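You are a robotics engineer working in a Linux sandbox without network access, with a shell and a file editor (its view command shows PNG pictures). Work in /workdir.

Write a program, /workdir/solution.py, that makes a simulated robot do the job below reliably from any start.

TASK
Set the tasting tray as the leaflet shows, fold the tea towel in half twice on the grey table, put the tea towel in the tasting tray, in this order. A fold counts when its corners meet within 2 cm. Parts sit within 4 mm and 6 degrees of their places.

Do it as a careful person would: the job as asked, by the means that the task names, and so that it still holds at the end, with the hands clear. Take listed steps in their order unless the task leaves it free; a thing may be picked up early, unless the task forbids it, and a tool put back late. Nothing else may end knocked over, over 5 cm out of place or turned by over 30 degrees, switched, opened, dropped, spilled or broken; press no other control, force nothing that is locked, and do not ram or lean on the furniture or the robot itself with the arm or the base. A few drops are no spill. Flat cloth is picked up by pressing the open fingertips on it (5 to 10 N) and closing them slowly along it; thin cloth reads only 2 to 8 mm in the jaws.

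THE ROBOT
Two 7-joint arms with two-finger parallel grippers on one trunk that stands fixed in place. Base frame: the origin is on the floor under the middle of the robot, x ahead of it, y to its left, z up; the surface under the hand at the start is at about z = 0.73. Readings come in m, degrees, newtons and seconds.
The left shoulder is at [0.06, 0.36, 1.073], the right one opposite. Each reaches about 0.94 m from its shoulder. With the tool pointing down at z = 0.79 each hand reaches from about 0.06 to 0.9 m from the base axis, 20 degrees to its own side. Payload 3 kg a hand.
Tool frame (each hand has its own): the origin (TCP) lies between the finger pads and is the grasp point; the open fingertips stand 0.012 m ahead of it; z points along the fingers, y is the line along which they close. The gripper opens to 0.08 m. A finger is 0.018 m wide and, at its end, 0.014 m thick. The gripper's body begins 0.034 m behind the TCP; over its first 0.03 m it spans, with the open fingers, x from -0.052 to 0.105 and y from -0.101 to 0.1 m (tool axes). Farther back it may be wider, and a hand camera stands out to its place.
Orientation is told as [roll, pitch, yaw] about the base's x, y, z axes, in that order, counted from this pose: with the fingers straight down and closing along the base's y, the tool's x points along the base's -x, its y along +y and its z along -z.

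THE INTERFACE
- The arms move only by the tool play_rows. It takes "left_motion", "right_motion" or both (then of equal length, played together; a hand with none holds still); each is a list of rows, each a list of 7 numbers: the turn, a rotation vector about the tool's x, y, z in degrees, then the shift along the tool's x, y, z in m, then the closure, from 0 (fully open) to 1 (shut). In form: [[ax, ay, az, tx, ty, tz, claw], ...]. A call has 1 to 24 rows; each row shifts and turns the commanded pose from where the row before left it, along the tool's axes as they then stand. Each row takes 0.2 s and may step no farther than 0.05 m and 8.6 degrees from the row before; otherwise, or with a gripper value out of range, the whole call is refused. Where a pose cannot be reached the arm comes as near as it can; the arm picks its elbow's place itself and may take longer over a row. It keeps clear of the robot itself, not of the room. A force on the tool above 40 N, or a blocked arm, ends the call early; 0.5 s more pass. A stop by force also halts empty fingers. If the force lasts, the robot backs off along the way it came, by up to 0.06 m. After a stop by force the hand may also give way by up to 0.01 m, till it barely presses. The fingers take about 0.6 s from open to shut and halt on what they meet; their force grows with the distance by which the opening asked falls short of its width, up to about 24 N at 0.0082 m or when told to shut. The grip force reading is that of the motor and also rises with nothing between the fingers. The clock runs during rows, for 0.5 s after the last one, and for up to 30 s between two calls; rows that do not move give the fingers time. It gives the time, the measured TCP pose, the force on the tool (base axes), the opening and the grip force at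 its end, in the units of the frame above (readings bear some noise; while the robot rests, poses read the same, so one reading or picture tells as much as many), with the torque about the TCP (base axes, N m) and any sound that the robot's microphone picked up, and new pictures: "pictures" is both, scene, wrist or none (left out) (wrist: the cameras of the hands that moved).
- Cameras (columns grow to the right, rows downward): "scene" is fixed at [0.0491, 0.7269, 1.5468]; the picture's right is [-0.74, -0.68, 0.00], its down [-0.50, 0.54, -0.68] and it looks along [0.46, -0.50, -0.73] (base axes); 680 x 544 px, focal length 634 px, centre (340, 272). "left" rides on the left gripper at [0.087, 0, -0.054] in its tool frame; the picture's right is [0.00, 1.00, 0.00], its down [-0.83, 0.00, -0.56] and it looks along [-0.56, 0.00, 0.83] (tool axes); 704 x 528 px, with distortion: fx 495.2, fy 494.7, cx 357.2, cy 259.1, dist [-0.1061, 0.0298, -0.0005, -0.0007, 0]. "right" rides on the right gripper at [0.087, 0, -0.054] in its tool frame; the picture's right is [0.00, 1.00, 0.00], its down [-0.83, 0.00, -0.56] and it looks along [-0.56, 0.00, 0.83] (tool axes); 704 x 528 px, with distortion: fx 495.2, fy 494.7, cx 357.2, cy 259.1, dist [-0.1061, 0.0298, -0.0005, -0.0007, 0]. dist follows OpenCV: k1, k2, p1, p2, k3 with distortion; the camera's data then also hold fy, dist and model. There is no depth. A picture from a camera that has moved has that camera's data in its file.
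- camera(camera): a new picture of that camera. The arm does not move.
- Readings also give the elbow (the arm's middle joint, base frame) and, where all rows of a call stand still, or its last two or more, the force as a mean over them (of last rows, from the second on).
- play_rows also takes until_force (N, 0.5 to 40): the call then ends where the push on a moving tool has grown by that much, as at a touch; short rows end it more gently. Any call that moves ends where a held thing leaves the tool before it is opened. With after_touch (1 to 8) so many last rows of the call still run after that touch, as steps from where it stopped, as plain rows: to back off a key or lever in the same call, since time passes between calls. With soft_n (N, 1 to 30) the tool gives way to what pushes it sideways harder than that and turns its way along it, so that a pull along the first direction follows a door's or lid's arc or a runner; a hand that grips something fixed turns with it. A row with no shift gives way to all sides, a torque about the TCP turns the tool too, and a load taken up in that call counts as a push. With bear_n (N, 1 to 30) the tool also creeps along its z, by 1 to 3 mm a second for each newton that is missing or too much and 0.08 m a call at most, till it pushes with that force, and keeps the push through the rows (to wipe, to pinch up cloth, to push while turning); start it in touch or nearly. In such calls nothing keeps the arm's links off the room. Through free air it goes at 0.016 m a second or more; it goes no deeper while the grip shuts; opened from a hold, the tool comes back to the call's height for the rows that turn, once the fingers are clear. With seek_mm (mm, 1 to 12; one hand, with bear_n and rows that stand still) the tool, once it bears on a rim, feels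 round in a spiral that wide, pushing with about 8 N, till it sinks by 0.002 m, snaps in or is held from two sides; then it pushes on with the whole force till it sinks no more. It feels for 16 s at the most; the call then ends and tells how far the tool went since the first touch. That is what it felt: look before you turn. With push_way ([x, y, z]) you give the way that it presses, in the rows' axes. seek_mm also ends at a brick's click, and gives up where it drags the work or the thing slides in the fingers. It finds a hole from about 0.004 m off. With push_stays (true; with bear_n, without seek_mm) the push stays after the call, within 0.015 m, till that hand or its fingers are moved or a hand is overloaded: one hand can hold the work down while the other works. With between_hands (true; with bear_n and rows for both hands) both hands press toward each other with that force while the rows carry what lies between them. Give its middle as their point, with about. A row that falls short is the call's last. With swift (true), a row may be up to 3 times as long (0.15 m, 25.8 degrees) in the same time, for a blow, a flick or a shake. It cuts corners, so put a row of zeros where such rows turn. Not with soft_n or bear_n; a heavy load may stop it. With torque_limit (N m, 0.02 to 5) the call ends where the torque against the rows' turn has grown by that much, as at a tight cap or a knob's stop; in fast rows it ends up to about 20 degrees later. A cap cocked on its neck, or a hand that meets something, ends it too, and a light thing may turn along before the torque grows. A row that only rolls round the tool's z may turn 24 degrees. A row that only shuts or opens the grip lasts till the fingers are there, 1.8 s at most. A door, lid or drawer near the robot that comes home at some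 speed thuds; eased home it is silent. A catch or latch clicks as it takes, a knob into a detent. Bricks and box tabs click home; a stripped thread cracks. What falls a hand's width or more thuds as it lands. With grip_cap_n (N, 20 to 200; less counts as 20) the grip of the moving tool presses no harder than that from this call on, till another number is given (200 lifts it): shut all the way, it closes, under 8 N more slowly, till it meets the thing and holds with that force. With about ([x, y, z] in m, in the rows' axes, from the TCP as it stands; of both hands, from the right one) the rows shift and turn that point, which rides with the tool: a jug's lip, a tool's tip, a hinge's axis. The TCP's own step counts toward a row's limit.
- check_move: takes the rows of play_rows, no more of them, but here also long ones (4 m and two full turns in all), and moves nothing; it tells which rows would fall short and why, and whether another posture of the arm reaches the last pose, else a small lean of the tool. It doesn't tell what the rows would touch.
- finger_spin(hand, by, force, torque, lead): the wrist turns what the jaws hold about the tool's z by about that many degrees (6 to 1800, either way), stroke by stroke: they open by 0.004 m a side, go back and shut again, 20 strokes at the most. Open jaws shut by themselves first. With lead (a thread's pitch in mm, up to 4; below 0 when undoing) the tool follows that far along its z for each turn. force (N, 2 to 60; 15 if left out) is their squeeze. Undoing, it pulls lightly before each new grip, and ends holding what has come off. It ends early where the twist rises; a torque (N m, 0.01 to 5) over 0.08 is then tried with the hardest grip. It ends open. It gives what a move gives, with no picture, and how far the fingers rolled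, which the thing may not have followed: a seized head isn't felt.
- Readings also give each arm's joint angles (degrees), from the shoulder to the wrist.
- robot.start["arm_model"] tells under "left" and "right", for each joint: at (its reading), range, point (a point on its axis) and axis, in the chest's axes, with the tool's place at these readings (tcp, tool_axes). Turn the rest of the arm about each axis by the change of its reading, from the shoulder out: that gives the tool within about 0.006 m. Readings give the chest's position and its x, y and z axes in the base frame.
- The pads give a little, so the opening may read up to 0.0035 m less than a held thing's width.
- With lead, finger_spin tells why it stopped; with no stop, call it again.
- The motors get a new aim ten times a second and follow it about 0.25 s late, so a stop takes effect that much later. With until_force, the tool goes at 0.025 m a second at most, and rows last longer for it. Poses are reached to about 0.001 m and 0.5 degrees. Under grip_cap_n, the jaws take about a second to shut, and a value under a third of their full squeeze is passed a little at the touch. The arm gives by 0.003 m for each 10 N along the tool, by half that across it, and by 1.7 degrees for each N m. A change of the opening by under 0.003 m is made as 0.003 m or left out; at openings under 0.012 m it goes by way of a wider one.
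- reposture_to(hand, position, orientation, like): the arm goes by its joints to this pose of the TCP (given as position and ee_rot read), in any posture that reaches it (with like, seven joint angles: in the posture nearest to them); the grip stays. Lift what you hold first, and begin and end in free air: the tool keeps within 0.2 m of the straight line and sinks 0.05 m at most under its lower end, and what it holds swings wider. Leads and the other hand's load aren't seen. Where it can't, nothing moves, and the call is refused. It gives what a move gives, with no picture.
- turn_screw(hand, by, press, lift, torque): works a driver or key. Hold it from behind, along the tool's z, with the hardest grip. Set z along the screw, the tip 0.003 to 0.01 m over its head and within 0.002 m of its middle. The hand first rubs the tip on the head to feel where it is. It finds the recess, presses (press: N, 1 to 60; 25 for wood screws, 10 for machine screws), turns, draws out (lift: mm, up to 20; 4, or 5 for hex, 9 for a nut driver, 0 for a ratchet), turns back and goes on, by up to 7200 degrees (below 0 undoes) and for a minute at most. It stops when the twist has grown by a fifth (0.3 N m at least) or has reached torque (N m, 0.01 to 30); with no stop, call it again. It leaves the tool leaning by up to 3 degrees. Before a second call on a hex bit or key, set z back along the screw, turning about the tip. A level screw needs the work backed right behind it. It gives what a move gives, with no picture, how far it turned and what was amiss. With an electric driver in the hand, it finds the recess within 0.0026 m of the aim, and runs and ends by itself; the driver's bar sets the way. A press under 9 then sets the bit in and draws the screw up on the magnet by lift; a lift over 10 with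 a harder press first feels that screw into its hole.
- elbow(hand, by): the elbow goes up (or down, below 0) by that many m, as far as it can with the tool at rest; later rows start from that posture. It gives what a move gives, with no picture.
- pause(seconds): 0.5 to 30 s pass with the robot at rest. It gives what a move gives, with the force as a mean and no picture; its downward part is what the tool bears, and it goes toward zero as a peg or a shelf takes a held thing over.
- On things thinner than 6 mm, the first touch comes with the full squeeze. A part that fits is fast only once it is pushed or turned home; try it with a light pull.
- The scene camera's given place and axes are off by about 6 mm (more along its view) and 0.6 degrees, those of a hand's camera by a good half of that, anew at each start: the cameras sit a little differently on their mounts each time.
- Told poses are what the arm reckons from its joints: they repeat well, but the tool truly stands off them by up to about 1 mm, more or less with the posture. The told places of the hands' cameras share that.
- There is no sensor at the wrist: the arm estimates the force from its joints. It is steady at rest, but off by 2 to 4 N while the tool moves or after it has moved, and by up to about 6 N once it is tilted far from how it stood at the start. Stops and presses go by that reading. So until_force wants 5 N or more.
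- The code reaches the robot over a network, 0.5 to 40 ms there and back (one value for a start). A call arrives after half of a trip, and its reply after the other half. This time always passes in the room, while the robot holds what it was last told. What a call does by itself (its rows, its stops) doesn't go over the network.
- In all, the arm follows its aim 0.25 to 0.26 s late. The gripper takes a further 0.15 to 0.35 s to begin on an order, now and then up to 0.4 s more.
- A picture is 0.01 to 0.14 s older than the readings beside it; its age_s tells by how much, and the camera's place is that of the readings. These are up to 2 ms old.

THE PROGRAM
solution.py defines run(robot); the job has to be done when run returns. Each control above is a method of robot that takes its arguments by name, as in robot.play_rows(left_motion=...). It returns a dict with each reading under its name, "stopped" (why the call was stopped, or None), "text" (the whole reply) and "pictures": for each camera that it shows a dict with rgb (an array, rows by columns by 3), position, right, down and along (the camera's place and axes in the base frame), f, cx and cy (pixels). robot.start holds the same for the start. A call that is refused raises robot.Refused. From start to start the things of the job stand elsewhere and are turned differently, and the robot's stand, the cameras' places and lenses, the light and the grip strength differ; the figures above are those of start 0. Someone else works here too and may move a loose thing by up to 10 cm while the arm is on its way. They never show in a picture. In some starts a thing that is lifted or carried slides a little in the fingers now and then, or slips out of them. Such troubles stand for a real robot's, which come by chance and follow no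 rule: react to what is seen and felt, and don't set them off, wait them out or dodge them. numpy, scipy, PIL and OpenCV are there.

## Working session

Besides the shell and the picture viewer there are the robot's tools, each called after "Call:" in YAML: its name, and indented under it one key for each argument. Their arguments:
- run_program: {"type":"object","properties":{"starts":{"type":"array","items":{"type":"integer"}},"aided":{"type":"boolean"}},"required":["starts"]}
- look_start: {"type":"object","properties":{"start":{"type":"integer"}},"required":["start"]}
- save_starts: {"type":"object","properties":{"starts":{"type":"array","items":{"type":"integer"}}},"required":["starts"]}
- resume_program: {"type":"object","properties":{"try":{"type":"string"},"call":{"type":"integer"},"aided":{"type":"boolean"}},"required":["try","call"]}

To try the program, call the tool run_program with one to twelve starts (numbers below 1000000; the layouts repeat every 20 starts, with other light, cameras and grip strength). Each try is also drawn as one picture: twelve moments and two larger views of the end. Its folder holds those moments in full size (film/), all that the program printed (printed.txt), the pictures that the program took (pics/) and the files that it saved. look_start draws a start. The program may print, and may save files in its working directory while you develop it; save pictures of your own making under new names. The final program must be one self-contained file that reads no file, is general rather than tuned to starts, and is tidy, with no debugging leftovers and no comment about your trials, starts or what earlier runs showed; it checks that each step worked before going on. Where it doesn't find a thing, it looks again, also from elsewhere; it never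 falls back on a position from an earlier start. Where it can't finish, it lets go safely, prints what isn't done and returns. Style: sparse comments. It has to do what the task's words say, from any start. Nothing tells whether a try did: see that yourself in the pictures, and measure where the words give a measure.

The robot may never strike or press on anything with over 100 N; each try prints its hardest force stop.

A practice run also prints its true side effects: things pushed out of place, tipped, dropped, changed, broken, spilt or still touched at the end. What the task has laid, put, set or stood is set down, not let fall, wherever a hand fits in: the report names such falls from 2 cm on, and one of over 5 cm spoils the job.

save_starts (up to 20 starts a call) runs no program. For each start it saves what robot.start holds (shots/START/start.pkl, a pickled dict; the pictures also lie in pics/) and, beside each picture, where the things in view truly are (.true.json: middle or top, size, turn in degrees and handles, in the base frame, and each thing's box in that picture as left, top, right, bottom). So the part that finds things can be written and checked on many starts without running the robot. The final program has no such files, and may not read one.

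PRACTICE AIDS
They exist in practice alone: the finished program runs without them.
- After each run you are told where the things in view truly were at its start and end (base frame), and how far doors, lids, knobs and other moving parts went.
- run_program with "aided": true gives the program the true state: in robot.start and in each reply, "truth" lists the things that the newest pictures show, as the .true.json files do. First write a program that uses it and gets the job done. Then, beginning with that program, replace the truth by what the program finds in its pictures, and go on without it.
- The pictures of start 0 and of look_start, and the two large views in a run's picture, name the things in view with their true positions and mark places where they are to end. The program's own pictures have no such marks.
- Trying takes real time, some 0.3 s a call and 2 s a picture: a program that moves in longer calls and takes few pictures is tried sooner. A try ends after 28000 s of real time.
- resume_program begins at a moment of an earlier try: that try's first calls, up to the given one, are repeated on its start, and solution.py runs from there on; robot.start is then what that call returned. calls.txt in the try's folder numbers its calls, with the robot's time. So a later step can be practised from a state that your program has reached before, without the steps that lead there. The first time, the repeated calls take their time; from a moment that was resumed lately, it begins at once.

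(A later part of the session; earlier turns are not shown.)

```bash
cd /workdir && cat src/50_cloth.py; cat dev/r3.py; cat dev/dbg.py; ./lg 147
```

```text
# ---------------------------------------------------------------- seeing the towel

LONG, SHORT = 0.442, 0.293


def normal(v):
    return np.array([-v[1], v[0]])


@dataclass
class Tip:
    point: np.ndarray
    inward: np.ndarray
    angle: float


class Cloth:
    """The towel's outline on a level plane, as one picture shows it."""

    def __init__(self, view, grid, tray, height=0.003):
        self.grid = grid
        rgb, valid = view.chart(grid, height)
        r, b = hues(blur(rgb, 1.0))
        grey = valid & (is_grey(r, b) > 0.5) & (rgb.mean(2) > 35)
        r, b = (v - (np.median(v[grey]) if grey.sum() > 2000 else 0) for v in (r, b))
        green = (-(r + b) / 2).astype(np.float32)
        local = tray.local(grid.points())
        allowed = valid & ~((local[..., 0] < 0.045) & (local[..., 1] < 0.125)) & (rgb.max(2) > 14)
        deep = allowed & (green > 0.15) & (r < -0.12) & (b < -0.05)
        deep = cv2.morphologyEx(deep.astype(np.uint8), cv2.MORPH_OPEN, disc(2))
        beside = cv2.dilate(deep, disc(12))
        bare = grey & (beside == 0) & (np.abs(green) < 0.05)
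        green -= cv2.blur(green * bare, (81, 81)) / (cv2.blur(bare.astype(np.float32), (81, 81)) + 0.01)
        # The pale stripes are only a little greener than the table.
        pale = allowed & (green > np.maximum(0.038, 0.45 * cv2.dilate(green * deep, disc(2)))) & (r < 0.05)
        mask = cv2.morphologyEx(pale.astype(np.uint8) & beside, cv2.MORPH_OPEN, disc(1))
        mask = cv2.morphologyEx(mask, cv2.MORPH_CLOSE, disc(7))
        contours = cv2.findContours(mask, cv2.RETR_EXTERNAL, cv2.CHAIN_APPROX_NONE)[0]
        contour = max(contours, key=cv2.contourArea, default=np.zeros((1, 1, 2), np.int32))
        self.mask = cv2.drawContours(np.zeros_like(mask), [contour], 0, 1, -1)
        self.area = self.mask.sum() * grid.cell ** 2
        self.middle = grid.xy(ndimage.center_of_mass(self.mask))
        self.outline = ndimage.gaussian_filter1d(grid.xy(contour[:, 0, ::-1]), 1.5, axis=0, mode="wrap")
        self.seen = grid.read(cv2.erode(np.pad(valid[1:-1, 1:-1], 1).astype(np.uint8), disc(3)), self.outline) > 0.5
        self.whole = self.seen.mean() > 0.985
        a, c = slopes(blur(np.log(rgb[..., 0] + 8), 1.0))
        weave = (a + 1j * c) ** 4 / (a * a + c * c + 1e-6) ** 1.5 * cv2.erode(self.mask, disc(3))
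        self.weave = [blur(v, 9) for v in (weave.real, weave.imag, np.abs(weave))]

    def covers(self, xy):
        return self.grid.read(self.mask, np.asarray(xy)) > 0.5

    def tips(self, arm):
        """The outline's convex corners, judged over so many cells."""
        points = self.outline
        before, after = (np.roll(points, n, 0) - points for n in (arm, -arm))
        before, after = (v / (np.linalg.norm(v, axis=1)[:, None] + 1e-9) for v in (before, after))
        angle = np.degrees(np.arccos(np.clip((before * after).sum(1), -1, 1)))
        angle[~self.covers(points + 0.006 * (before + after)) | ~self.seen] = 180
        sharp = (angle < 130) & (angle == ndimage.minimum_filter1d(angle, 61, mode="wrap"))
        return [Tip(points[k], unit(before[k] + after[k]), angle[k]) for k in np.nonzero(sharp)[0]]

    def farthest(self, origin):
        """The outline's tip that lies farthest from this point."""
        point = self.outline[np.linalg.norm(self.outline - origin[:2], axis=1).argmax()]
        ring = point + 0.055 * np.array([way(turn) for turn in range(0, 360, 3)])
        inside = self.covers(ring)
        return Tip(point, unit((ring[inside] - point).sum(0) + 0.01 * (self.middle - point)), 360 * inside.mean())

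    def deepest(self):
        return self.grid.xy(np.unravel_index(cv2.distanceTransform(self.mask, cv2.DIST_L2, 3).argmax(), self.mask.shape))

    def checks(self, points):
        """The way that the checks run at these points, as a fourfold angle in complex form."""
        real, imag, total = (self.grid.read(v, points) for v in self.weave)
        return (real + 1j * imag) / (total + 1e-3)

    def long_edge(self):
        """(ends, way into the towel) of the neatest long edge that lies on top, on the far side; the checks run with it."""
        best = (np.inf, None)
        for corner, end in permutations(self.tips(28) + self.tips(42), 2):
            along, length = unit(end.point - corner.point), dist(corner.point, end.point)
            side = np.sign(corner.inward @ normal(along)) * normal(along)
            if (70 < corner.angle < 128 and 0.35 < corner.inward @ along < 0.92 and end.inward @ along < -0.3
                    and side[0] < -0.6 and 0.78 * LONG < length < 1.06 * LONG):
                ways = self.checks(corner.point + 0.028 * side + np.arange(0.04, 0.27, 0.01)[:, None] * along)
                first = ways[:5].mean()
                parallel = (first / complex(*along) ** 4).real / (abs(first) + 0.02)
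                steady = (ways[11:].mean() * first.conjugate()).real / (abs(first) + 0.1)
                flaws = abs(length - LONG) / 0.02 + sum(max(0, tip.angle - 98) for tip in (corner, end)) / 15
                note("   edge", (corner.point * 1e3).round(), (end.point * 1e3).round(), round(steady, 2), round(parallel, 2), round(flaws, 2))
                free = not self.covers(corner.point - 0.009 * side + np.arange(0.03, 0.075, 0.01)[:, None] * along).any()
                if parallel > 0.4 and steady > 0.25:
                    best = min(best, (flaws - 3 * free - 10 * steady - 5 * parallel, ((corner.point, end.point), side)), key=lambda e: e[0])
        return best[1]

    def side(self, start, end):
        """The outline near the start of this side, as a line (point, direction)."""
        along = unit(end - start)
        run, off = (self.outline - start) @ along, (self.outline - start) @ normal(along)
        step = np.roll(self.outline, 5, 0) - np.roll(self.outline, -5, 0)
        near = (run > 0.012) & (run < 0.08) & (np.abs(off) < 0.03) & self.seen
        near &= np.abs(step @ along) > 2 * np.abs(step @ normal(along))
        if near.sum() < 15:
            return None
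        middle = np.median(self.outline[near], axis=0)
        if np.ptp(run[near]) < 0.04:
            return middle, along
        line = cv2.fitLine((self.outline[near] * 1e3).astype(np.float32), cv2.DIST_L1, 0, 0.01, 0.01).ravel()
        return line[2:] / 1e3, line[:2].astype(float)

    def corner(self, guess, first, second):
        """Where the two sides meet that run from about here in these directions, or None."""
        for _ in range(2):
            lines = [self.side(guess, guess + direction) for direction in (first, second)]
            if not all(lines) or abs(lines[0][1] @ normal(lines[1][1])) < 0.5:
                return None
            (p, u), (q, v) = lines
            guess = p + u * ((q - p) @ normal(v)) / (u @ normal(v))
        return guess

    def corners(self):
        """Near left, far left, far right and near right, taking the outline for a rectangle."""
        box = cv2.boxPoints(cv2.minAreaRect((self.outline * 1e3).astype(np.float32))).astype(float) / 1e3
        middle = box.mean(0)
        box = sorted(box, key=lambda p: -heading(p - middle))
        box = [self.outline[((self.outline - middle) @ (unit(box[k] - box[k - 1]) + unit(box[k] - box[k - 3]))).argmax()]
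               for k in range(4)]
        fitted = [self.corner(box[k], box[k - 1] - box[k], box[k - 3] - box[k]) for k in range(4)]
        return np.array([rough if fine is None else fine for rough, fine in zip(box, fitted)])

    def raggedness(self, corners):
        """How far the outline and the figure of these corners part."""
        figure = np.concatenate([np.linspace(corners[k - 1], corners[k], 150) for k in range(4)])
        gaps = np.linalg.norm(figure[:, None] - self.outline[::2], axis=2)
        return float(max(gaps.min(0).max(), gaps.min(1).max()))

_run = run
_TF = TowelFolder
class TowelFolder(_TF):
    def __init__(self, bench):
        _pickle.dump((bench.tray.row, bench.tray.yaw, bench.near_edge, bench.leaflet, bench.arms.mount, _n[0]), open("state.pkl", "wb"))
        super().__init__(bench)
        rng = np.random.default_rng(int(abs(bench.tray.row[0]) * 1e7) % 100000); draw_variants(rng); note("LOOK variants", {k: V[k] for k in CHOICES})
        globals().update({k: V[k] for k in CHOICES}); self._t0 = _n[1]
    def step(self):
        if _n[1] - self._t0 > BUDGET + 100 * self.folds: raise KeyError("budget")
        return super().step()
def run(robot):
    _run(Traced(robot))


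import time as _time, pickle as _pickle
_log = open("log.txt", "w", buffering=1)
_trace = open("trace.txt", "w", buffering=1)
_t0 = _time.time()
_n = [0, 0.0]
np.set_printoptions(suppress=True, linewidth=200, legacy="1.25")
def note(*a):
    print("%4.0f %4.0f #%d" % (_time.time() - _t0, _n[1], _n[0]), *a, file=_log)
class Traced:
    def __init__(self, robot):
        self._r = robot; self.start = robot.start; self.Refused = robot.Refused; self.truth = {}
        self._see(robot.start)
        try: _pickle.dump(Arms(robot).lens, open("lens.pkl", "wb"))
        except Exception: pass
    def _see(self, r):
        for t in r.get("truth") or []:
            if "centre" in t or t["name"] not in self.truth: self.truth[t["name"]] = t
    def __getattr__(self, name):
        f = getattr(self._r, name)
        def g(**k):
            r = f(**k); _n[0] += 1; self.last = r; _n[1] = r.get("time", _n[1]); self._see(r)
            s = "#%d %.1f %s " % (_n[0], _n[1], name)
            for h in ("left", "right"):
                if h + "_motion" in k:
                    m = np.array(k[h + "_motion"])
                    s += "%s[%d %s c%.2f] p%s r%s f%s w%.4f g%.0f " % (h[0].upper(), len(m), (m[:, 3:6].sum(0) * 1e3).round(1), m[-1, 6], np.array(r[h + "_position"]), np.array(r[h + "_ee_rot"]), np.array(r[h + "_contact_force"]), r[h + "_gripper_width"], r[h + "_grip_force"])
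            s += str({a: b for a, b in k.items() if "motion" not in a and a != "pictures"}) + " " + str(r.get("stopped") or "")
            extra = [l for l in r.get("text", "").splitlines() if l.strip() and not l.startswith(("left_", "right_", "time", "chest", "stopped", "right joints", "left joints"))]
            print(s, *([] if name == "camera" else extra), file=_trace)
            return r
        return g
TRUE = dict(zip([p.name for p in LEAFLET_ORDER], ['tasting cup', 'infuser basket', 'cup lid', 'sand timer', 'leaf caddy', 'caddy lid']))
def spy(folder, shot=True):
    robot = folder.arms.robot
    if not robot.truth: return ""
    if shot: robot.camera(camera="scene")
    t = robot.truth.get("tea towel")
    if not t or "own_corners" not in t: return "?"
    c = np.array(t["own_corners"])
    return "T%s o%.2f S%d/%d" % (str((c * 1e3 - [0, 0, 730]).round().astype(int).tolist()).replace(" ", ""), t["lies_open"], round(max(np.linalg.norm(p - q) for p in c for q in c) * 1e3), round(max(dist(p, q) for p in c for q in c) * 1e3))
import json as _json
_data = open("data.txt", "w", buffering=1)
V = {}
def rec(folder, tag, shot=True, **k):
    robot = folder.arms.robot
    if shot and robot.truth: robot.camera(camera="scene")
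    t = robot.truth.get("tea towel") or {}
    A = folder.arms
    d = dict(tag=tag, n=_n[0], t=_n[1], T=t.get("own_corners"), top=t.get("top_z"), **{h: A.point(h).tolist() + A.now[h + "_ee_rot"] + [A.width(h)] for h in HANDS}, **k)
    print(_json.dumps(d, default=lambda a: np.asarray(a).tolist()), file=_data)
def draw_variants(rng):
    for k, o in CHOICES.items(): V[k] = o[rng.integers(len(o))]
== runs/147_start37
 240 #218 LOOK variants {}
 246 #221 LOOK 0 s0t0 0.0249 [301 104 262  42] [274 303] rag 39 T[[522,78,1],[619,44,1],[758,236,1],[691,115,43]] S284/284
 293 #249 TROUBLE the towel is not in the fingers
 302 #257 LOOK 0 s0t0 0.0478 [ 59 461  70 422] [435 456] rag 73 T[[741,396,0],[655,319,1],[686,-65,1],[690,80,1]] S464/464
 429 #325   span 0.392 0.432 [0.0014, 0.0035]
 445 #335 LOOK 0 s0t0 0.0621 [142 382 144 457] [448 434] rag 33 T[[503,277,1],[582,231,1],[515,-197,1],[564,-152,1]] S474/474
 470 #348 TROUBLE the towel is not in the fingers
 488 #360 LOOK 0 s1t0 0.0617 [138 382 150 456] [450 433] rag 37 T[[503,268,1],[584,229,1],[510,-198,1],[562,-154,1]] S466/466
 516 #374   span 0.348 0.371 [0.0027, 0.0024]
 540 #390 LOOK 0 s2t0 0.0752 [119 373 289 399] [446 407] rag 36 T[[645,280,1],[717,244,1],[448,-84,1],[734,-140,1]] S429/429
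 566 #404   span 0.41 0.423 [0.0024, 0.0019]
 592 #420 LOOK 0 s3t0 0.1070 [206 423 287 440] [498 492] rag 16 T[[660,268,1],[495,287,2],[443,-156,1],[736,-150,1]] S499/499
 618 #433   span 0.415 0.422 [0.0024, 0.0027]
 641 #445 LOOK 0 s3t1 0.1291 [290 440 288 441] [529 524] rag 7 T[[426,279,1],[713,275,12],[714,-168,12],[423,-166,4]] S532/532
 672 #459   span 0.413 0.422 [0.0024, 0.0027]
 699 #475 LOOK 0 s4t1 0.1283 [291 442 289 442] [531 526] rag 7 T[[445,281,1],[735,272,7],[732,-169,3],[438,-165,4]] S534/534
 744 #498 LOOK 1 s4t1 0.0656 [146 443 147 446] [470 465] rag 7 T[[476,284,3],[474,283,2],[473,-166,1],[475,-159,10]] S450/450
 760 #508 LOOK 1 s4t1 0.0652 [145 441 143 444] [470 460] rag 7 T[[475,411,2],[473,409,0],[466,-39,1],[468,-33,9]] S450/450
 781 #519 LOOK 2 s4t1 0.0346 [152 226 156 223] [274 270] rag 9 T[[460,-39,5],[457,-35,8],[465,-39,1],[467,-34,3]] S11/10
 810 #532 LOOK 2 s4t1 0.0377 [235 157 250 159] [291 288] rag 9 T[[566,-150,5],[570,-146,9],[566,-156,1],[570,-157,3]] S13/11
 845 #549 LOOK 2 s4t1 0.0330 [210 152 214 154] [257 267] rag 5 T[[584,-371,16],[586,-372,19],[582,-367,13],[587,-377,11]] S11/11
1
== runs/147_start38
26
== runs/147_start39
 238 #209 LOOK variants {}
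 243 #212 LOOK 0 s0t0 0.0263 [ 91 266  46 301] [309 271] rag 45 T[[487,112,1],[584,112,1],[667,309,1],[682,141,5]] S267/267
 326 #257   span 0.412 0.484 [0.0024, 0.0024]
 346 #268 LOOK 0 s0t0 0.0746 [254 205 258 495] [403 415] rag 50 T[[455,-182,12],[654,-20,1],[447,279,1],[673,160,1]] S461/461
 373 #282   span 0.35 0.366 [0.0041, 0.0022]
 398 #298 LOOK 0 s1t0 0.1135 [234 410 291 443] [501 498] rag 18 T[[449,-161,13],[724,-139,1],[678,235,3],[490,278,6]] S478/478
 425 #311   span 0.417 0.421 [0.0024, 0.0024]
 447 #323 LOOK 0 s1t1 0.1285 [294 431 287 446] [529 523] rag 10 T[[740,-161,5],[459,-167,11],[428,266,13],[715,267,10]] S529/529
 470 #337   span 0.405 0.421 [0.0024, 0.0017]
 495 #353 LOOK 0 s2t1 0.1295 [292 441 291 444] [531 529] rag 10 T[[736,-170,1],[454,-155,11],[447,278,13],[735,271,4]] S533/533
 538 #376 LOOK 1 s2t1 0.0656 [146 447 145 447] [472 468] rag 7 T[[475,-119,3],[486,-103,13],[487,329,21],[476,326,3]] S449/448
 555 #386 LOOK 1 s2t1 0.0654 [146 447 145 446] [473 467] rag 7 T[[476,10,2],[487,26,13],[486,460,19],[476,456,2]] S450/450
 576 #397 LOOK 2 s2t1 0.0347 [156 227 165 216] [273 274] rag 7 T[[476,10,1],[488,25,10],[469,12,3],[462,20,16]] S27/26
 605 #410 LOOK 2 s2t1 0.0367 [247 161 228 165] [279 296] rag 11 T[[565,-108,1],[580,-121,9],[568,-101,2],[575,-95,15]] S27/26
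 635 #427 LOOK 2 s2t1 0.0304 [218 153 194 139] [255 249] rag 7 T[[571,-340,10],[588,-370,14],[576,-347,11],[580,-351,22]] S35/34
1
== runs/147_start40
 281 #227 LOOK variants {}
 286 #230 LOOK 0 s0t0 0.0247 [290  82 249  60] [256 299] rag 59 T[[491,207,3],[583,197,1],[695,370,3],[676,229,15]] S261/261
 415 #298   span 0.352 0.39 [0.0031, 0.0036]
 432 #308 LOOK 0 s0t0 0.0595 [148 446 131 414] [452 451] rag 21 T[[580,444,1],[511,315,1],[573,-1,3],[548,6,2]] S445/445
 455 #322   span 0.416 0.422 [0.0026, 0.0024]
 480 #338 LOOK 0 s1t0 0.0692 [150 453 291 339] [451 437] rag 74 T[[735,414,1],[519,267,1],[732,-30,1],[462,80,1]] S444/444
 572 #383   span 0.421 0.485 [0.0026, 0.0098]
 593 #394 LOOK 0 s0t0 0.0492 [ 17 410 244 510] [412 516] rag 23 T[[466,-39,15],[640,116,5],[459,453,8],[454,232,1]] S492/492
 677 #440   span 0.374 0.482 [0.0041, 0.0103]
 692 #450 LOOK 0 s0t0 0.0604 [233 237 223 472] [402 407] rag 56 T[[425,439,8],[631,375,15],[444,1,3],[604,129,5]] S438/438
 718 #464   span 0.35 0.372 [0.0053, 0.0017]
 745 #480 LOOK 0 s1t0 0.0917 [186 401 267 386] [425 477] rag 28 T[[690,423,3],[587,385,1],[415,40,1],[654,5,15]] S472/472
 773 #493   span 0.36 0.386 [0.0022, 0.0026]
 797 #505 LOOK 0 s1t1 0.1271 [274 419 291 444] [531 499] rag 16 T[[441,434,4],[706,407,12],[728,-10,8],[437,-9,1]] S529/529
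 820 #519   span 0.393 0.42 [0.0024, 0.0024]
 847 #535 LOOK 0 s2t1 0.1242 [261 445 293 443] [536 510] rag 6 T[[473,437,3],[732,414,8],[733,-26,1],[440,-4,1]] S531/531
 879 #548   span 0.416 0.422 [0.0026, 0.0024]
 901 #560 LOOK 0 s2t2 0.1273 [289 432 294 445] [519 534] rag 13 T[[734,402,12],[448,413,1],[427,-33,4],[716,-28,15]] S532/532
 924 #574   span 0.406 0.419 [0.0031, 0.0024]
 950 #590 LOOK 0 s3t2 0.1263 [271 435 294 445] [525 520] rag 10 T[[733,397,4],[446,412,1],[438,-34,5],[730,-27,7]] S523/523
 986 #605 LOOK 0 s3t2 0.1288 [284 437 295 444] [531 522] rag 6 T[[728,403,1],[438,413,1],[438,-33,5],[729,-25,6]] S526/526
1019 #620 LOOK 0 s3t2 0.1289 [287 442 295 445] [531 530] rag 6 T[[733,411,1],[443,416,1],[437,-31,4],[729,-25,6]] S532/532
1060 #643 LOOK 1 s3t2 0.0654 [147 447 145 448] [468 473] rag 9 T[[472,482,8],[482,481,7],[476,35,11],[476,37,1]] S447/447
1076 #653 LOOK 1 s3t2 0.0653 [146 448 144 446] [468 472] rag 7 T[[470,610,1],[480,607,2],[470,162,11],[470,163,1]] S448/448
1102 #665 LOOK 2 s3t2 0.0344 [155 225 157 225] [275 273] rag 6 T[[457,168,8],[466,168,8],[470,161,6],[469,163,1]] S15/15
1129 #678 LOOK 2 s3t2 0.0346 [227 155 225 159] [276 274] rag 8 T[[572,53,7],[573,45,7],[565,41,6],[568,42,1]] S14/14
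1158 #693 LOOK 2 s3t2 0.0301 [189 158 216 154] [255 256] rag 21 T[[596,-184,17],[596,-186,15],[590,-187,12],[594,-179,7]] S11/9
4
== runs/147_start41
26
== runs/147_start42
 220 #189 LOOK variants {}
 226 #192 LOOK 0 s0t0 0.0237 [287  89 246  62] [243 307] rag 56 T[[471,181,2],[557,123,1],[762,204,1],[654,121,36]] S292/292
 320 #237   span 0.41 0.483 [0.0019, 0.0032]
 341 #248 LOOK 0 s0t0 0.0724 [236 253 267 469] [419 434] rag 58 T[[417,-189,1],[596,-45,1],[365,273,14],[592,193,2]] S465/465
 366 #262   span 0.388 0.413 [0.0022, 0.0032]
 392 #278 LOOK 0 s1t0 0.1178 [296 437 253 445] [520 518] rag 19 T[[652,-173,1],[443,-169,16],[393,253,8],[686,256,1]] S499/499
 418 #291   span 0.419 0.421 [0.0019, 0.0019]
 441 #303 LOOK 0 s1t1 0.1280 [284 428 293 445] [526 521] rag 15 T[[376,-201,7],[651,-163,1],[652,251,1],[357,245,0]] S530/530
 461 #316 TROUBLE the towel is not in the fingers
 478 #328 LOOK 0 s2t1 0.1268 [283 429 278 445] [522 516] rag 14 T[[393,-206,7],[655,-165,1],[657,249,1],[360,239,2]] S526/526
 503 #342 LOOK 0 s2t1 0.1280 [290 434 293 443] [525 528] rag 14 T[[372,-206,6],[648,-175,1],[653,249,1],[360,238,2]] S535/535
 527 #356 LOOK 0 s2t1 0.1301 [294 446 292 442] [532 532] rag 15 T[[372,-205,6],[648,-183,1],[655,249,1],[360,238,2]] S535/535
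 550 #370 LOOK 0 s2t1 0.1214 [294 428 289 438] [545 499] rag 19 T[[366,-202,7],[636,-203,1],[656,209,1],[364,239,1]] S519/519
 573 #384 LOOK 0 s2t1 0.1175 [295 445 288 422] [497 546] rag 20 T[[378,-257,9],[648,-216,1],[649,209,3],[364,164,2]] S539/539
 600 #398 LOOK 0 s2t1 0.1274 [295 442 297 446] [526 541] rag 16 T[[401,-239,8],[680,-197,1],[669,227,3],[377,206,2]] S538/538
 627 #412 LOOK 0 s2t1 0.1307 [297 446 298 446] [537 536] rag 16 T[[402,-207,9],[682,-172,1],[667,258,1],[374,240,2]] S535/535
 672 #435 LOOK 1 s2t1 0.0664 [148 451 148 448] [473 473] rag 5 T[[427,-113,15],[432,-100,9],[423,333,3],[426,333,8]] S446/446
 688 #445 LOOK 1 s2t1 0.0656 [149 450 147 445] [470 472] rag 14 T[[426,11,15],[431,23,9],[422,454,-7],[425,456,2]] S445/445
 710 #456 LOOK 2 s2t1 0.0350 [153 228 161 224] [277 274] rag 8 T[[425,10,11],[433,24,5],[411,14,9],[414,13,9]] S24/24
 737 #469 LOOK 2 s2t1 0.0353 [226 154 229 161] [276 278] rag 6 T[[523,-119,10],[537,-126,5],[526,-104,8],[525,-108,8]] S25/25
 766 #484 LOOK 2 s2t1 0.0318 [223 152 188 139] [259 241] rag 14 T[[523,-360,11],[528,-352,15],[529,-351,16],[525,-356,13]] S12/11
0
```

```bash
cd /workdir && cat > dev/prefold.py <<'E'
import json,glob,numpy as np,re
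for f in sorted(glob.glob('runs/*/data.txt')):
    if int(f[5:8])<120: continue
    L=[json.loads(l) for l in open(f)]
    looks=[d for d in L if d['tag']=='look' and d.get('T')]
    for i in range(len(looks)-1):
        a,b=looks[i],looks[i+1]
        if a['folds']==0 and b['folds']==1:
            T=np.array(a['T'])*1e3-[0,0,730]; U=np.array(b['T'])*1e3
            c=np.array(a['corners'])*1e3
            idx=[np.linalg.norm(T[:,:2]-p,axis=1).argmin() for p in c]
            T=T[idx];U=U[idx]
            off=np.linalg.norm(T[:,:2]-c,axis=1)
            g=[U[0]-U[1],U[3]-U[2]]
            S=[round(max(np.linalg.norm(np.array(p)-q) for p in d['T'] for q in d['T'])*1e3) for d in looks[i+1:] if d['folds']==2]
            print(f[5:-9].ljust(12),'rag %2.0f'%(a['rag']*1e3),'z',T[:,2].round().astype(int),'off',off.round().astype(int),'gap',[x.round().astype(int).tolist() for x in g],S)
E
python3 dev/prefold.py
```

```text
Traceback (most recent call last):
  File "/workdir/dev/prefold.py", line 8, in <module>
    if a['folds']==0 and b['folds']==1:
       ~^^^^^^^^^
KeyError: 'folds'
```

```bash
cd /workdir && sed -i "s/if d\['tag'\]=='look' and d.get('T')/if d['tag']=='look' and d.get('T') and 'folds' in d and 'rag' in d/" dev/prefold.py && python3 dev/prefold.py
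```

```text
125_start14  rag  5 z [6 9 1 7] off [3 5 1 5] gap [[-4, -290, -3], [-1, -291, 0]] [27, 27, 27, 27, 27, 30, 132]
125_start16  rag  7 z [ 8 15  1  1] off [ 3 19 13  8] gap [[-28, -284, -11], [-5, -287, -10]] [30, 31, 36, 82]
125_start17  rag  6 z [1 1 3 1] off [3 4 3 2] gap [[-1, -286, -1], [-3, -296, 0]] [15, 14, 16, 138]
125_start3   rag  8 z [1 2 1 1] off [3 4 2 4] gap [[2, -294, -2], [9, -294, 0]] [20, 21, 24, 157]
125_start5   rag  5 z [8 1 1 1] off [5 2 2 2] gap [[-2, -293, 4], [-2, -295, 0]] [21, 21, 19, 132]
130_start17  rag  5 z [1 1 3 1] off [3 4 4 3] gap [[6, -3, 2], [4, -2, 3]] []
131_start17  rag  6 z [1 1 3 1] off [3 4 4 3] gap [[6, -2, 2], [3, -2, 3]] []
132_start17  rag  6 z [1 1 3 1] off [3 4 4 3] gap [[7, -3, 2], [4, -2, 4]] [8, 9, 20]
138_start21  rag  6 z [ 1 11  1  4] off [3 7 3 3] gap [[3, -1, 2], [2, -4, 5]] [17, 17, 22]
138_start22  rag 11 z [20  1 15  2] off [ 7  3 10  3] gap [[9, 2, 16], [6, 4, 4]] [20, 14, 21]
138_start36  rag  4 z [1 1 1 1] off [4 3 1 2] gap [[6, -1, 2], [4, 1, 2]] [10, 9, 13]
141_start23  rag  7 z [25  1  1 10] off [16 15  3  2] gap [[11, -22, 22], [4, 2, 10]] [51, 51, 203, 43]
141_start24  rag  5 z [1 1 1 1] off [2 3 5 3] gap [[2, 1, 1], [5, 5, 2]] [13, 14, 18]
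144_start25  rag  6 z [4 7 1 1] off [2 4 2 4] gap [[1, 1, 8], [3, 1, 1]] [15, 15, 18]
144_start30  rag 10 z [6 8 4 7] off [2 4 2 3] gap [[2, 1, 10], [4, 5, 10]] [18, 18, 22]
144_start32  rag  7 z [1 1 1 7] off [2 0 4 7] gap [[5, -3, 2], [5, -1, 5]] [13, 13, 24]
144_start34  rag  7 z [5 7 1 4] off [1 3 4 4] gap [[3, 1, 11], [3, 3, 5]] [19, 19, 18]
147_start37  rag  7 z [1 7 3 4] off [1 3 3 6] gap [[2, 1, 1], [2, 7, 9]] [11, 13, 11]
147_start39  rag 10 z [13  4  1 11] off [ 3  5  5 14] gap [[11, 3, 18], [11, 16, 10]] [27, 27, 35]
147_start40  rag  6 z [1 1 6 4] off [4 8 4 1] gap [[10, -1, -1], [0, -2, 10]] [15, 14, 11]
147_start42  rag 16 z [2 1 1 9] off [ 1  3 22  2] gap [[3, 0, 5], [-5, -13, 6]] [24, 25, 12]
```

```bash
cd /workdir && cat src/40_tray.py
```

```text
# ---------------------------------------------------------------- setting the tray

SURVEY = ((0.12, 0.27), (0.08, 0.33), (0.14, 0.05), (0.1, 0.48), (0.0, 0.2), (0.22, 0.25), (0.1, -0.15))
SEARCH = [np.zeros(2)] + [r * way(a) for r, first in ((0.0016, 0), (0.003, 30)) for a in range(first, 360, 60)]


def part_points(part):
    return outline([(h, part.radius) for h in (0, part.height / 2, part.height)], count=12)[0]


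def grasp_pose(part, foot, yaw, lean):
    """The tool's pose with its pads on the upper end of the part."""
    axes = tool(yaw, lean)
    height = part.tips + 0.012 * np.cos(np.radians(lean)) + 0.008 * abs(np.sin(np.radians(lean)))
    middle = min(height - 0.003, (part.tips + part.height) / 2)
    return foot + UP * middle + axes[:, 2] * (height - middle) / axes[2, 2], axes


def slant_grasp(part, foot, yaw, lean):
    """The same for any lean, where nothing round the part limits how low the fingers reach."""
    axes = tool(yaw, lean)
    return foot + UP * (part.tips + part.height) / 2 - 0.005 * axes[:, 2], axes


class Hold:
    """Where a part sits in the fingers. Its edges, as seen right after gripping, tell if it slides or swings."""

    def __init__(self, part, hand, view, stand):
        self.part, self.hand = part, hand
        self.points, self.tangents = outline(part.face + part.sides, heading(carried(np.linalg.inv(stand), view.place)), 55, 60)
        self.seat = np.linalg.inv(view.hand) @ stand
        self.down = -self.seat[:3, 2]
        self.seat[1, 3] = 0
        nudges = [frame([x, y, 0], np.eye(3)) @ self.seat for x, y in block((-0.003, 0.003), (-0.003, 0.003), (0, 0), 0.0004)[:, :2]]
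        sharpness = self.profiles(view, nudges)[..., 4:9].max(-1).mean(-1)
        self.seat[1, 3] = nudges[sharpness.argmax()][1, 3]
        self.first, self.slide = self.seat, 0.0
        self.edges = self.profiles(view, [self.seat])[0]
        self.edges -= self.edges.mean(-1, keepdims=True)

    def profiles(self, view, seats):
        """For each seat and each circle of the part, the mean edge strength across it."""
        poses = view.hand @ np.array(seats)
        uv, ahead = (view.project(p @ poses[:, :3, :3].transpose(0, 2, 1) + poses[:, None, :3, 3])
                     for p in (self.points, self.points + 0.0005 * self.tangents))
        normal = (ahead - uv)[..., ::-1] * [1, -1] / (np.linalg.norm(ahead - uv, axis=-1, keepdims=True) + 1e-9)
        across = sample(view.log, uv[:, :, None] + normal[:, :, None] * np.linspace(-8.5, 8.5, 14)[:, None])
        slope = np.linalg.norm(np.diff(across, axis=2), axis=-1)
        return (slope / (slope + 0.06)).reshape(len(seats), len(self.part.face + self.part.sides), -1, 13).mean(2)

    def moved(self, slide, swing):
        return frame(slide * self.down, Rotation.from_euler("y", swing, degrees=True).as_matrix()) @ self.first

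    def best(self, view, slides, swings, circles):
        trials = [(slide, swing) for slide in slides for swing in swings]
        now, then = self.profiles(view, [self.moved(*t) for t in trials])[:, :circles], self.edges[:circles]
        now -= now.mean(-1, keepdims=True)
        power = (then ** 2).sum()
        match = (now * then).sum((1, 2)) / np.sqrt(power * np.maximum((now ** 2).sum((1, 2)), 0.5 * power))
        return float(match.max()), trials[match.argmax()]

    def update(self, view):
        """Follow a slide by the upper circles, as the foot may be hidden; returns whether the part hangs straight."""
        upper = sum(height > 0.005 for height, _ in self.part.face + self.part.sides)
        still = self.best(view, self.slide + np.array([-0.0003, 0, 0.0003]), [0], upper)[0]
        slid, (slide, _) = self.best(view, np.arange(-0.01, 0.02, 0.0003), [0], upper)
        note("   hold", round(still, 2), round(slid, 2), round(slide * 1e3, 1))
        if max(still, slid) < 0.6:
            swung, motion = self.best(view, np.arange(-0.003, 0.012, 0.0006), np.arange(-30, 30.1, 1.2), None)
            note("   swung", round(swung, 2), round(motion[0] * 1e3, 1), round(motion[1], 1))
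            if swung > 0.8:
                self.seat = self.moved(*motion)
                return abs(motion[1]) < 3
        if slid > still + 0.15:
            self.slide = slide
        self.seat = self.moved(self.slide, 0)
        return max(still, slid) > 0.4

    def load(self, slack=0.0):
        points = carried(self.seat, part_points(self.part))
        return np.r_[points, points + slack * self.down]

    def pose_for(self, foot, yaw):
        """The tool's pose that stands the part upright on this point."""
        upright = self.seat[:3, :3].T
        axes = spin(yaw - heading(upright[:, 1]) + 90) @ upright
        return foot - axes @ self.seat[:3, 3], axes

    def mask(self, view):
        corners = view.project(carried(view.hand, self.load() * 1.05), True)
        cv2.fillConvexPoly(view.free, cv2.convexHull(corners.astype(np.int32)), 0)


class TraySetter:
    def __init__(self, bench):
        self.bench, self.arms = bench, bench.arms
        self.hold = None

    def goal(self, part):
        return at(self.bench.tray.pocket(part.pocket), part.seat)

    def overlook(self, k):
        return self.bench.look_at("right", at(self.bench.tray.spot(*SURVEY[k])), 0.5, 12 * (k % 2), 30 - 18 * (k % 2))

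    def survey(self, wanted):
        """Look over the table until the wanted part is found."""
        bench = self.bench
        views = []
        bench.loose.pop(wanted, None)
        for k in range(len(SURVEY)):
            views.append(self.overlook(k))
            bench.note_borders(views[-1])
            self.note_parts(views)
            missing = [p for p in LEAFLET_ORDER if bench.foot_of(p) is None]
            if bench.leaflet and wanted not in missing and (not missing or k >= 3):
                return
        if wanted not in bench.loose:
            raise Trouble(f"the {wanted.name} was not found")

    def note_parts(self, views):
        bench = self.bench
        grid = Grid(bench.tray.row - [0.2, 0.3], bench.tray.row + [0.42, 0.7], 0.001)
        taken = [bench.foot_of(p) for p in bench.seated]
        found = {}
        for part in LEAFLET_ORDER:
            if part in bench.seated:
                continue
            for score, xy in spot_part(views[-1], part, grid, count=4):
                if score > (0.55 if part.colour in (is_grey, is_green) else 0.3) and all(dist(xy, t) > 0.028 for t in taken):
                    if part.colour is is_grey and CUP not in bench.seated:
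                        score = self.agreement(views, part, xy)
                    found[part] = max(found.get(part, (0.35, None)), (score, xy), key=lambda f: f[0])
        bench.loose.update({part: at(xy) for part, (_, xy) in found.items() if xy is not None})
        note("  parts", {p.name: (round(s, 2), None if xy is None else xy.round(3).tolist()) for p, (s, xy) in found.items()})

    @staticmethod
    def agreement(views, part, xy):
        """Cup and basket have the same rim. It coincides between views only at its true height, and the cup's is white."""
        feet = [(view, fit_part(view, part, at(xy))) for view in views if view.sees(at(xy, part.height))]
        feet = [(view, foot) for view, foot in feet if foot is not None and dist(foot, xy) < 0.02]
        if len(feet) < 2 or (min(whiteness(view, part, foot) for view, foot in feet) > 0.27) != (part is CUP):
            return 0.0
        return float(ramp(np.median([dist(foot, xy) for _, foot in feet[:-1]]), 0.006, 0.001))

    def inspect(self, part, foot):
        """Where the part stands near this place, seen aslant and from above, and whether it stands level."""
        views = [self.bench.look_at("right", foot + UP * part.height, 0.19, 0, pitch) for pitch in (0, 34)]
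        foot = locate(views, part, foot)
        note("  inspect", part.name, None if foot is None else (((foot - self.goal(part)) * 1e3).round(1), [round(fit_level(v, part.face, foot)[1], 2) for v in views]), self.arms.robot.truth.get(TRUE[part.name], {}).get("tilt"))
        return foot, foot is not None and fit_level(views[0], part.face, foot, give=0.003)[1] > 0.72

    def awkwardness(self, hand, point, axes, width, without):
        points = hand_points(width) @ axes.T + point
        gap = min(self.bench.room(points, without), points[:, 2].min() - TABLE + 0.002)
        effort = max(strain(hand, point, axes), strain(hand, point + 0.07 * UP, axes))
        return ramp(gap, 0.016, 0.004) + 10 * ramp(gap, 0.004, -0.02) + effort ** 2 + 10 * ramp(effort, 0.85, 1.2)

    def stance(self, hand, part, foot, lean, width, without, grasp=grasp_pose):
        """The best turn of the hand at this place: (cost, yaw)."""
        return min((self.awkwardness(hand, *grasp(part, foot, yaw, lean), width, without) + abs(yaw) / 300, yaw)
                   for yaw in range(-100, 101, 10))

    def plan(self, hand, part, goal):
        """(cost, lean, yaw to take it, yaw to put it down); the lean stays, so the part stays upright."""
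        foot, options = self.bench.loose[part], []
        stack = [part, part.under, part.under and part.under.under]
        for lean in (0, 10, -10, 18, -18, 26):
            take = self.stance(hand, part, foot, lean, min(part.grip + 0.022, 0.08), stack if foot[2] > TABLE + 0.02 else [part])
            put = self.stance(hand, part, goal, lean, part.grip + 0.012, stack)
            options.append((take[0] + put[0] + abs(lean) / 40, lean, take[1], put[1]))
        return min(options)

    def take(self, hand, part, lean, yaw):
        bench, arms = self.bench, self.arms
        arms.opening[hand] = min(part.grip + 0.022, 0.08)
        place = bench.loose[part]
        point, axes = grasp_pose(part, place, yaw, lean)
        bench.travel(hand, point + 0.075 * UP, axes, margin=0.02)
        view = arms.look(hand)
        foot = fit_part(view, part, place)
        if foot is None or dist(foot, place) > 0.012:
            raise Trouble(f"the {part.name} is not where it was")
        if part is CUP and whiteness(view, part, foot) < 0.2:
            raise Trouble("this is not the cup")
        point = grasp_pose(part, foot, yaw, lean)[0]
        stopped = arms.move(hand, np.r_[point[:2], foot[2] + part.height + 0.022], axes, 0.025)
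        score, xy = spot_part(arms.look(hand), part, Grid.around(foot, 0.04, 0.0007), foot[2] - TABLE, 1)[0]
        if stopped or score < 0.15 or dist(xy, foot) > 0.005:
            raise Trouble(f"the {part.name} has moved")
        self.grasp(hand, part, frame(foot, np.eye(3)), point, axes)

    def grasp(self, hand, part, stand, point, axes):
        """Go in to this pose and grip the part; stand is the frame at its foot."""
        arms = self.arms
        if arms.move(hand, point, axes, 0.005, until_force=12) or arms.settle(hand, point, axes):
            raise Trouble(f"the fingers met something at the {part.name}")
        arms.grip([hand], 0.0)
        hold = Hold(part, hand, arms.look(hand), stand)
        note("  grip", arms.width(hand), (hold.seat[:3, 3] * 1e3).round(1))
        if abs(arms.width(hand) - part.grip) > 0.004:
            raise Trouble(f"the {part.name} is not well in the fingers")
        self.bench.loose.pop(part, None)
        self.hold = hold

    def holding(self):
        return self.hold and abs(self.arms.width(self.hold.hand) - self.hold.part.grip) < 0.005

    def check(self, straight=True):
        if not self.holding():
            raise Trouble(f"the {self.hold.part.name} slipped out")
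        view = self.arms.look(self.hold.hand)
        if not self.hold.update(view) and straight:
            raise Trouble(f"the {self.hold.part.name} has turned in the fingers")
        self.hold.mask(view)
        return view

    def carry(self, foot, yaw):
        hold = self.hold
        self.bench.travel(hold.hand, *hold.pose_for(foot, yaw), hold.load(0.008), margin=0.006, step=0.03)

    def sight(self, view, part):
        """The middle of the opening that the part goes into."""
        tray = self.bench.tray
        if part.under:
            foot = fit_part(view, part.under, self.goal(part.under))
        else:
            radius = POCKETS[part.pocket][1]
            grid = Grid.around(tray.pocket(part.pocket), radius + 0.016, 0.0007)
            rgb, valid = view.chart(grid, DECK)
            (score, index), = peaks(ring_score(edge_field(np.log(rgb + 8), valid, 0.8), [radius], grid.cell), 1, 1)
            foot, share = fit_level(view, [(DECK, radius)], at(grid.xy(index)))
            foot = foot if score > 0.25 and share > 0.5 else None
        if foot is None:
            raise Trouble(f"the place for the {part.name} was not seen")
        note("  sight", ((foot[:2] - tray.pocket(part.pocket)) * 1e3).round(1))
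        tray.row = tray.row + foot[:2] - tray.pocket(part.pocket)
        return foot[:2]

    def insert(self, xy, yaw):
        """Try the aim, then a ring round it, until the part sinks in."""
        arms, hold = self.arms, self.hold
        part, hand = hold.part, hold.hand
        self.bench.travel(hand, *hold.pose_for(at(xy, part.entry + 0.014), yaw), hold.load(), margin=0.002, step=0.025)
        for offset in SEARCH:
            self.check()
            above, axes = hold.pose_for(at(xy + offset, part.entry + 0.003), yaw)
            if arms.settle(hand, above, axes, 0.01):
                break
            free = arms.force(hand)[2]
            arms.move(hand, above - 0.007 * UP, axes, 0.0025)
            note("  probe", (offset * 1e3).round(1), round((above[2] - arms.point(hand)[2] - 0.003) * 1e3, 1), arms.force(hand))
            if above[2] - arms.point(hand)[2] > 0.0053 and arms.force(hand)[2] - free < 7:
                home = np.r_[arms.point(hand)[:2], above[2] - 0.003 - part.entry + part.seat]
                if arms.point(hand)[2] > home[2] + 0.008:
                    arms.move(hand, home + 0.004 * UP, axes, 0.005, until_force=12)
                arms.move(hand, home, axes, 0.002, until_force=9)
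                note("  home", round((arms.point(hand)[2] - home[2]) * 1e3, 1), arms.force(hand))
                slide = hold.slide
                self.check(straight=False)
                if arms.point(hand)[2] - (hold.slide - slide) < home[2] + min(0.009, part.entry - part.seat - 0.002):
                    return
            arms.move(hand, np.r_[arms.point(hand)[:2], above[2] + 0.002], axes, 0.008)
        raise Trouble(f"the {part.name} does not go in")

    def release(self):
        hand, self.hold = self.hold.hand, None
        self.arms.grip([hand], min(self.arms.width(hand) + 0.012, 0.08))
        self.arms.shift([hand], 0.05 * UP, 0.02)

    def free_spot(self, hand):
        """Bare table beside the tray, in easy reach."""
        bench = self.bench
        spots = [at(bench.tray.spot(ahead, left)) for ahead in np.arange(0, 0.25, 0.03) for left in np.arange(0.17, 0.34, 0.03)]
        return max(spots, key=lambda p: min(bench.room(p[None]), 0.07)
                   - 0.05 * max(strain(h, p + 0.06 * UP, tool()) for h in {hand, "right"}))

    def put_down(self, spot, yaw):
        hold = self.hold
        self.arms.shift([hold.hand], 0.015 * UP, 0.015)
        self.carry(spot + 0.016 * UP, yaw)
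        self.check(straight=False)
        self.arms.move(hold.hand, *hold.pose_for(spot + 0.006 * UP, yaw), step=0.003, until_force=9)
        self.arms.move(hold.hand, *hold.pose_for(spot - 0.002 * UP, yaw), step=0.003, until_force=9)
        self.bench.loose[hold.part] = spot
        self.release()

    def set_part(self, part):
        bench = self.bench
        cost, lean, take_yaw, put_yaw = self.plan("right", part, self.goal(part))
        note(" plan", part.name, round(cost, 2), lean, take_yaw, put_yaw)
        if cost > 3:
            spot = self.free_spot("left")
            other = self.plan("left", part, spot)
            if other[0] < cost - 1:
                bench.park("right")
                self.take("left", part, *other[1:3])
                self.put_down(spot, other[3])
                bench.park("left")
                return
        self.take("right", part, lean, take_yaw)
        aside = way(put_yaw) * (2 * part.radius - 0.005)
        self.arms.shift(["right"], 0.016 * UP, 0.008)
        self.carry(at(self.goal(part)[:2] + aside, max(part.entry + 0.018, WALL + 0.016)), put_yaw)
        self.insert(self.sight(self.check(), part), put_yaw)
        self.release()
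        bench.loose[part] = self.goal(part)

    def find_tipped(self, part):
        """The frame at the part's foot if it lies or leans somewhere, else None."""
        bench = self.bench

        def clear(xy, share):
            return bench.room(at(xy, 0.015)[None], [part, "tray"]) > share * part.radius

        views = [self.overlook(k) for k in range(len(SURVEY))]
        grid = Grid(bench.tray.row - [0.12, 0.25], bench.tray.row + [0.36, 0.6], 0.002)
        spots = [xy for xy in stray_spots(views, part, grid, 16) if clear(xy, 0.3)]
        guesses = sorted((search_pose(views, part, xy, 0.018) for xy in spots[:6]), key=lambda guess: -guess[0])
        note("  guesses", [(round(s, 2), (m * 1e3).round(), round(tilt(a))) for s, m, a in guesses])
        found = []
        for score, middle, _ in guesses:
            settled = len(found) > 1 or any(f[0] > score + 0.1 or dist(f[1], middle) < 0.02 for f in found)
            if score > 0.33 and clear(middle, 0.6) and not settled:
                views = [bench.look_at("right", middle, 0.23, *turn) for turn in ((-80, 0), (0, 0), (0, 50), (80, 0))]
                score, middle, axis = search_pose(views, part, middle, 0.008)
                found.append((score, middle, sand_down(views, middle, axis) if part is TIMER else axis))
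                note("  tipped", round(score, 2), (middle * 1e3).round(), round(tilt(found[-1][2])), round(heading(found[-1][2])), self.arms.robot.truth.get(TRUE[part.name]))
        score, middle, axis = max(found, key=lambda f: f[0], default=(0.0, None, UP))
        if score < 0.38 or not 15 < tilt(axis) < 135:
            return None
        return frame(middle - axis * part.height / 2, Rotation.from_euler("yz", [tilt(axis), heading(axis)], degrees=True).as_matrix())

    def ways_to_stand(self, hand, part, stand, opening):
        """Each as (cost, hand, the tool's frame to take it, where and with what yaw to put it down)."""
        spot = self.free_spot(hand)
        for lean in range(-70, 71, 7):
            cost, put_yaw = self.stance(hand, part, spot, lean, opening, [], slant_grasp)
            for side, roll in product((0, 180), range(-30, 31, 6)):
                pose = stand @ frame(*slant_grasp(part, np.zeros(3), side + roll, lean))
                extra = self.awkwardness(hand, pose[:3, 3], pose[:3, :3], opening, []) + (hand == "left")
                yield cost + extra + (abs(lean) + abs(roll) + tilt(-pose[:3, 2])) / 200, hand, pose, spot, put_yaw

    def stand_up(self, part, stand):
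        """Take a tipped part across its upper end, turn it upright and set it on the table."""
        bench, arms = self.bench, self.arms
        bench.loose.pop(part, None)
        opening = part.grip + 0.014
        ways = [option for hand in HANDS for option in self.ways_to_stand(hand, part, stand, opening)]
        cost, hand, pose, spot, put_yaw = min(ways, key=lambda option: option[0])
        point, axes = pose[:3, 3], pose[:3, :3]
        note("  stand up", round(cost, 2), hand, round(tilt(-axes[:, 2])), round(axes[2, 0], 2), round(heading(axes[:, 1]) - 90), put_yaw, spot)
        if cost > 6:
            raise Trouble(f"the {part.name} lies out of reach")
        bench.park(other_hand(hand))
        arms.opening[hand] = opening
        bench.travel(hand, point - 0.05 * axes[:, 2] + 0.05 * UP, axes, margin=0.02)
        arms.move(hand, point - 0.045 * axes[:, 2], axes, 0.02)
        self.grasp(hand, part, stand, point, axes)
        arms.shift([hand], 0.025 * UP, 0.008)
        self.put_down(spot, put_yaw)
        bench.park("left")

    def recover(self):
        """Set down what is held, get the hands clear and find the tray again."""
        bench, arms = self.bench, self.arms
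        if self.holding():
            hand = self.hold.hand
            try:
                self.put_down(self.free_spot(hand), heading(arms.axes(hand)[:, 1]) - 90)
            except Trouble:
                if self.holding():
                    raise
        if self.hold:
            point, goal = arms.point(self.hold.hand), self.goal(self.hold.part)
            bench.loose[self.hold.part], self.hold = goal if dist(point, goal) < 0.03 else at(point), None
        for hand in HANDS:
            if arms.point(hand)[2] < TABLE + 0.16:
                arms.grip([hand], min(arms.width(hand) + 0.012, 0.08))
                arms.shift([hand], 0.08 * UP, 0.02)
        bench.park("left")
        bench.find_tray()

    def find(self, part):
        """Bring the part's place up to date; returns whether it sits where it belongs."""
        bench = self.bench
        for surveyed in (False, True):
            if part in bench.loose and bench.tray.gap(bench.loose[part]) < 0:
                foot, level = self.inspect(part, bench.loose[part])
                if foot is not None:
                    bench.loose[part] = foot
                    return level and dist(foot, self.goal(part)) < 0.006 and abs(foot[2] - self.goal(part)[2]) < 0.004
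            if not surveyed:
                self.survey(part)
        return False

    def recheck(self):
        """Whatever no longer shows in its place counts as loose again."""
        bench = self.bench
        view = bench.find_tray()
        for part in (CUP_LID, TIMER, CADDY_LID):
            foot = fit_part(view, part, self.goal(part))
            if foot is None or dist(foot, self.goal(part)) > 0.005:
                bench.seated.remove(part)
                bench.loose[part] = self.goal(part)

    def seat(self, part):
        bench, upset = self.bench, False
        for _ in range(10):
            try:
                if upset and part in PROFILES and (stand := self.find_tipped(part)) is not None:
                    self.stand_up(part, stand)
                upset = False
                if self.find(part):
                    del bench.loose[part]
                    bench.seated.append(part)
                    return
                self.set_part(part)
            except Trouble as trouble:
                note("TROUBLE", trouble, self.arms.robot.truth.get(TRUE[part.name]))
                upset = True
                self.recover()
        raise Trouble(f"the {part.name} could not be set")

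    def run(self):
        bench = self.bench
        for rechecks in range(3):
            for part in LEAFLET_ORDER:
                if part not in bench.seated:
                    self.seat(part)
            if rechecks < 2:
                self.recheck()
            if not bench.loose:
                return
```

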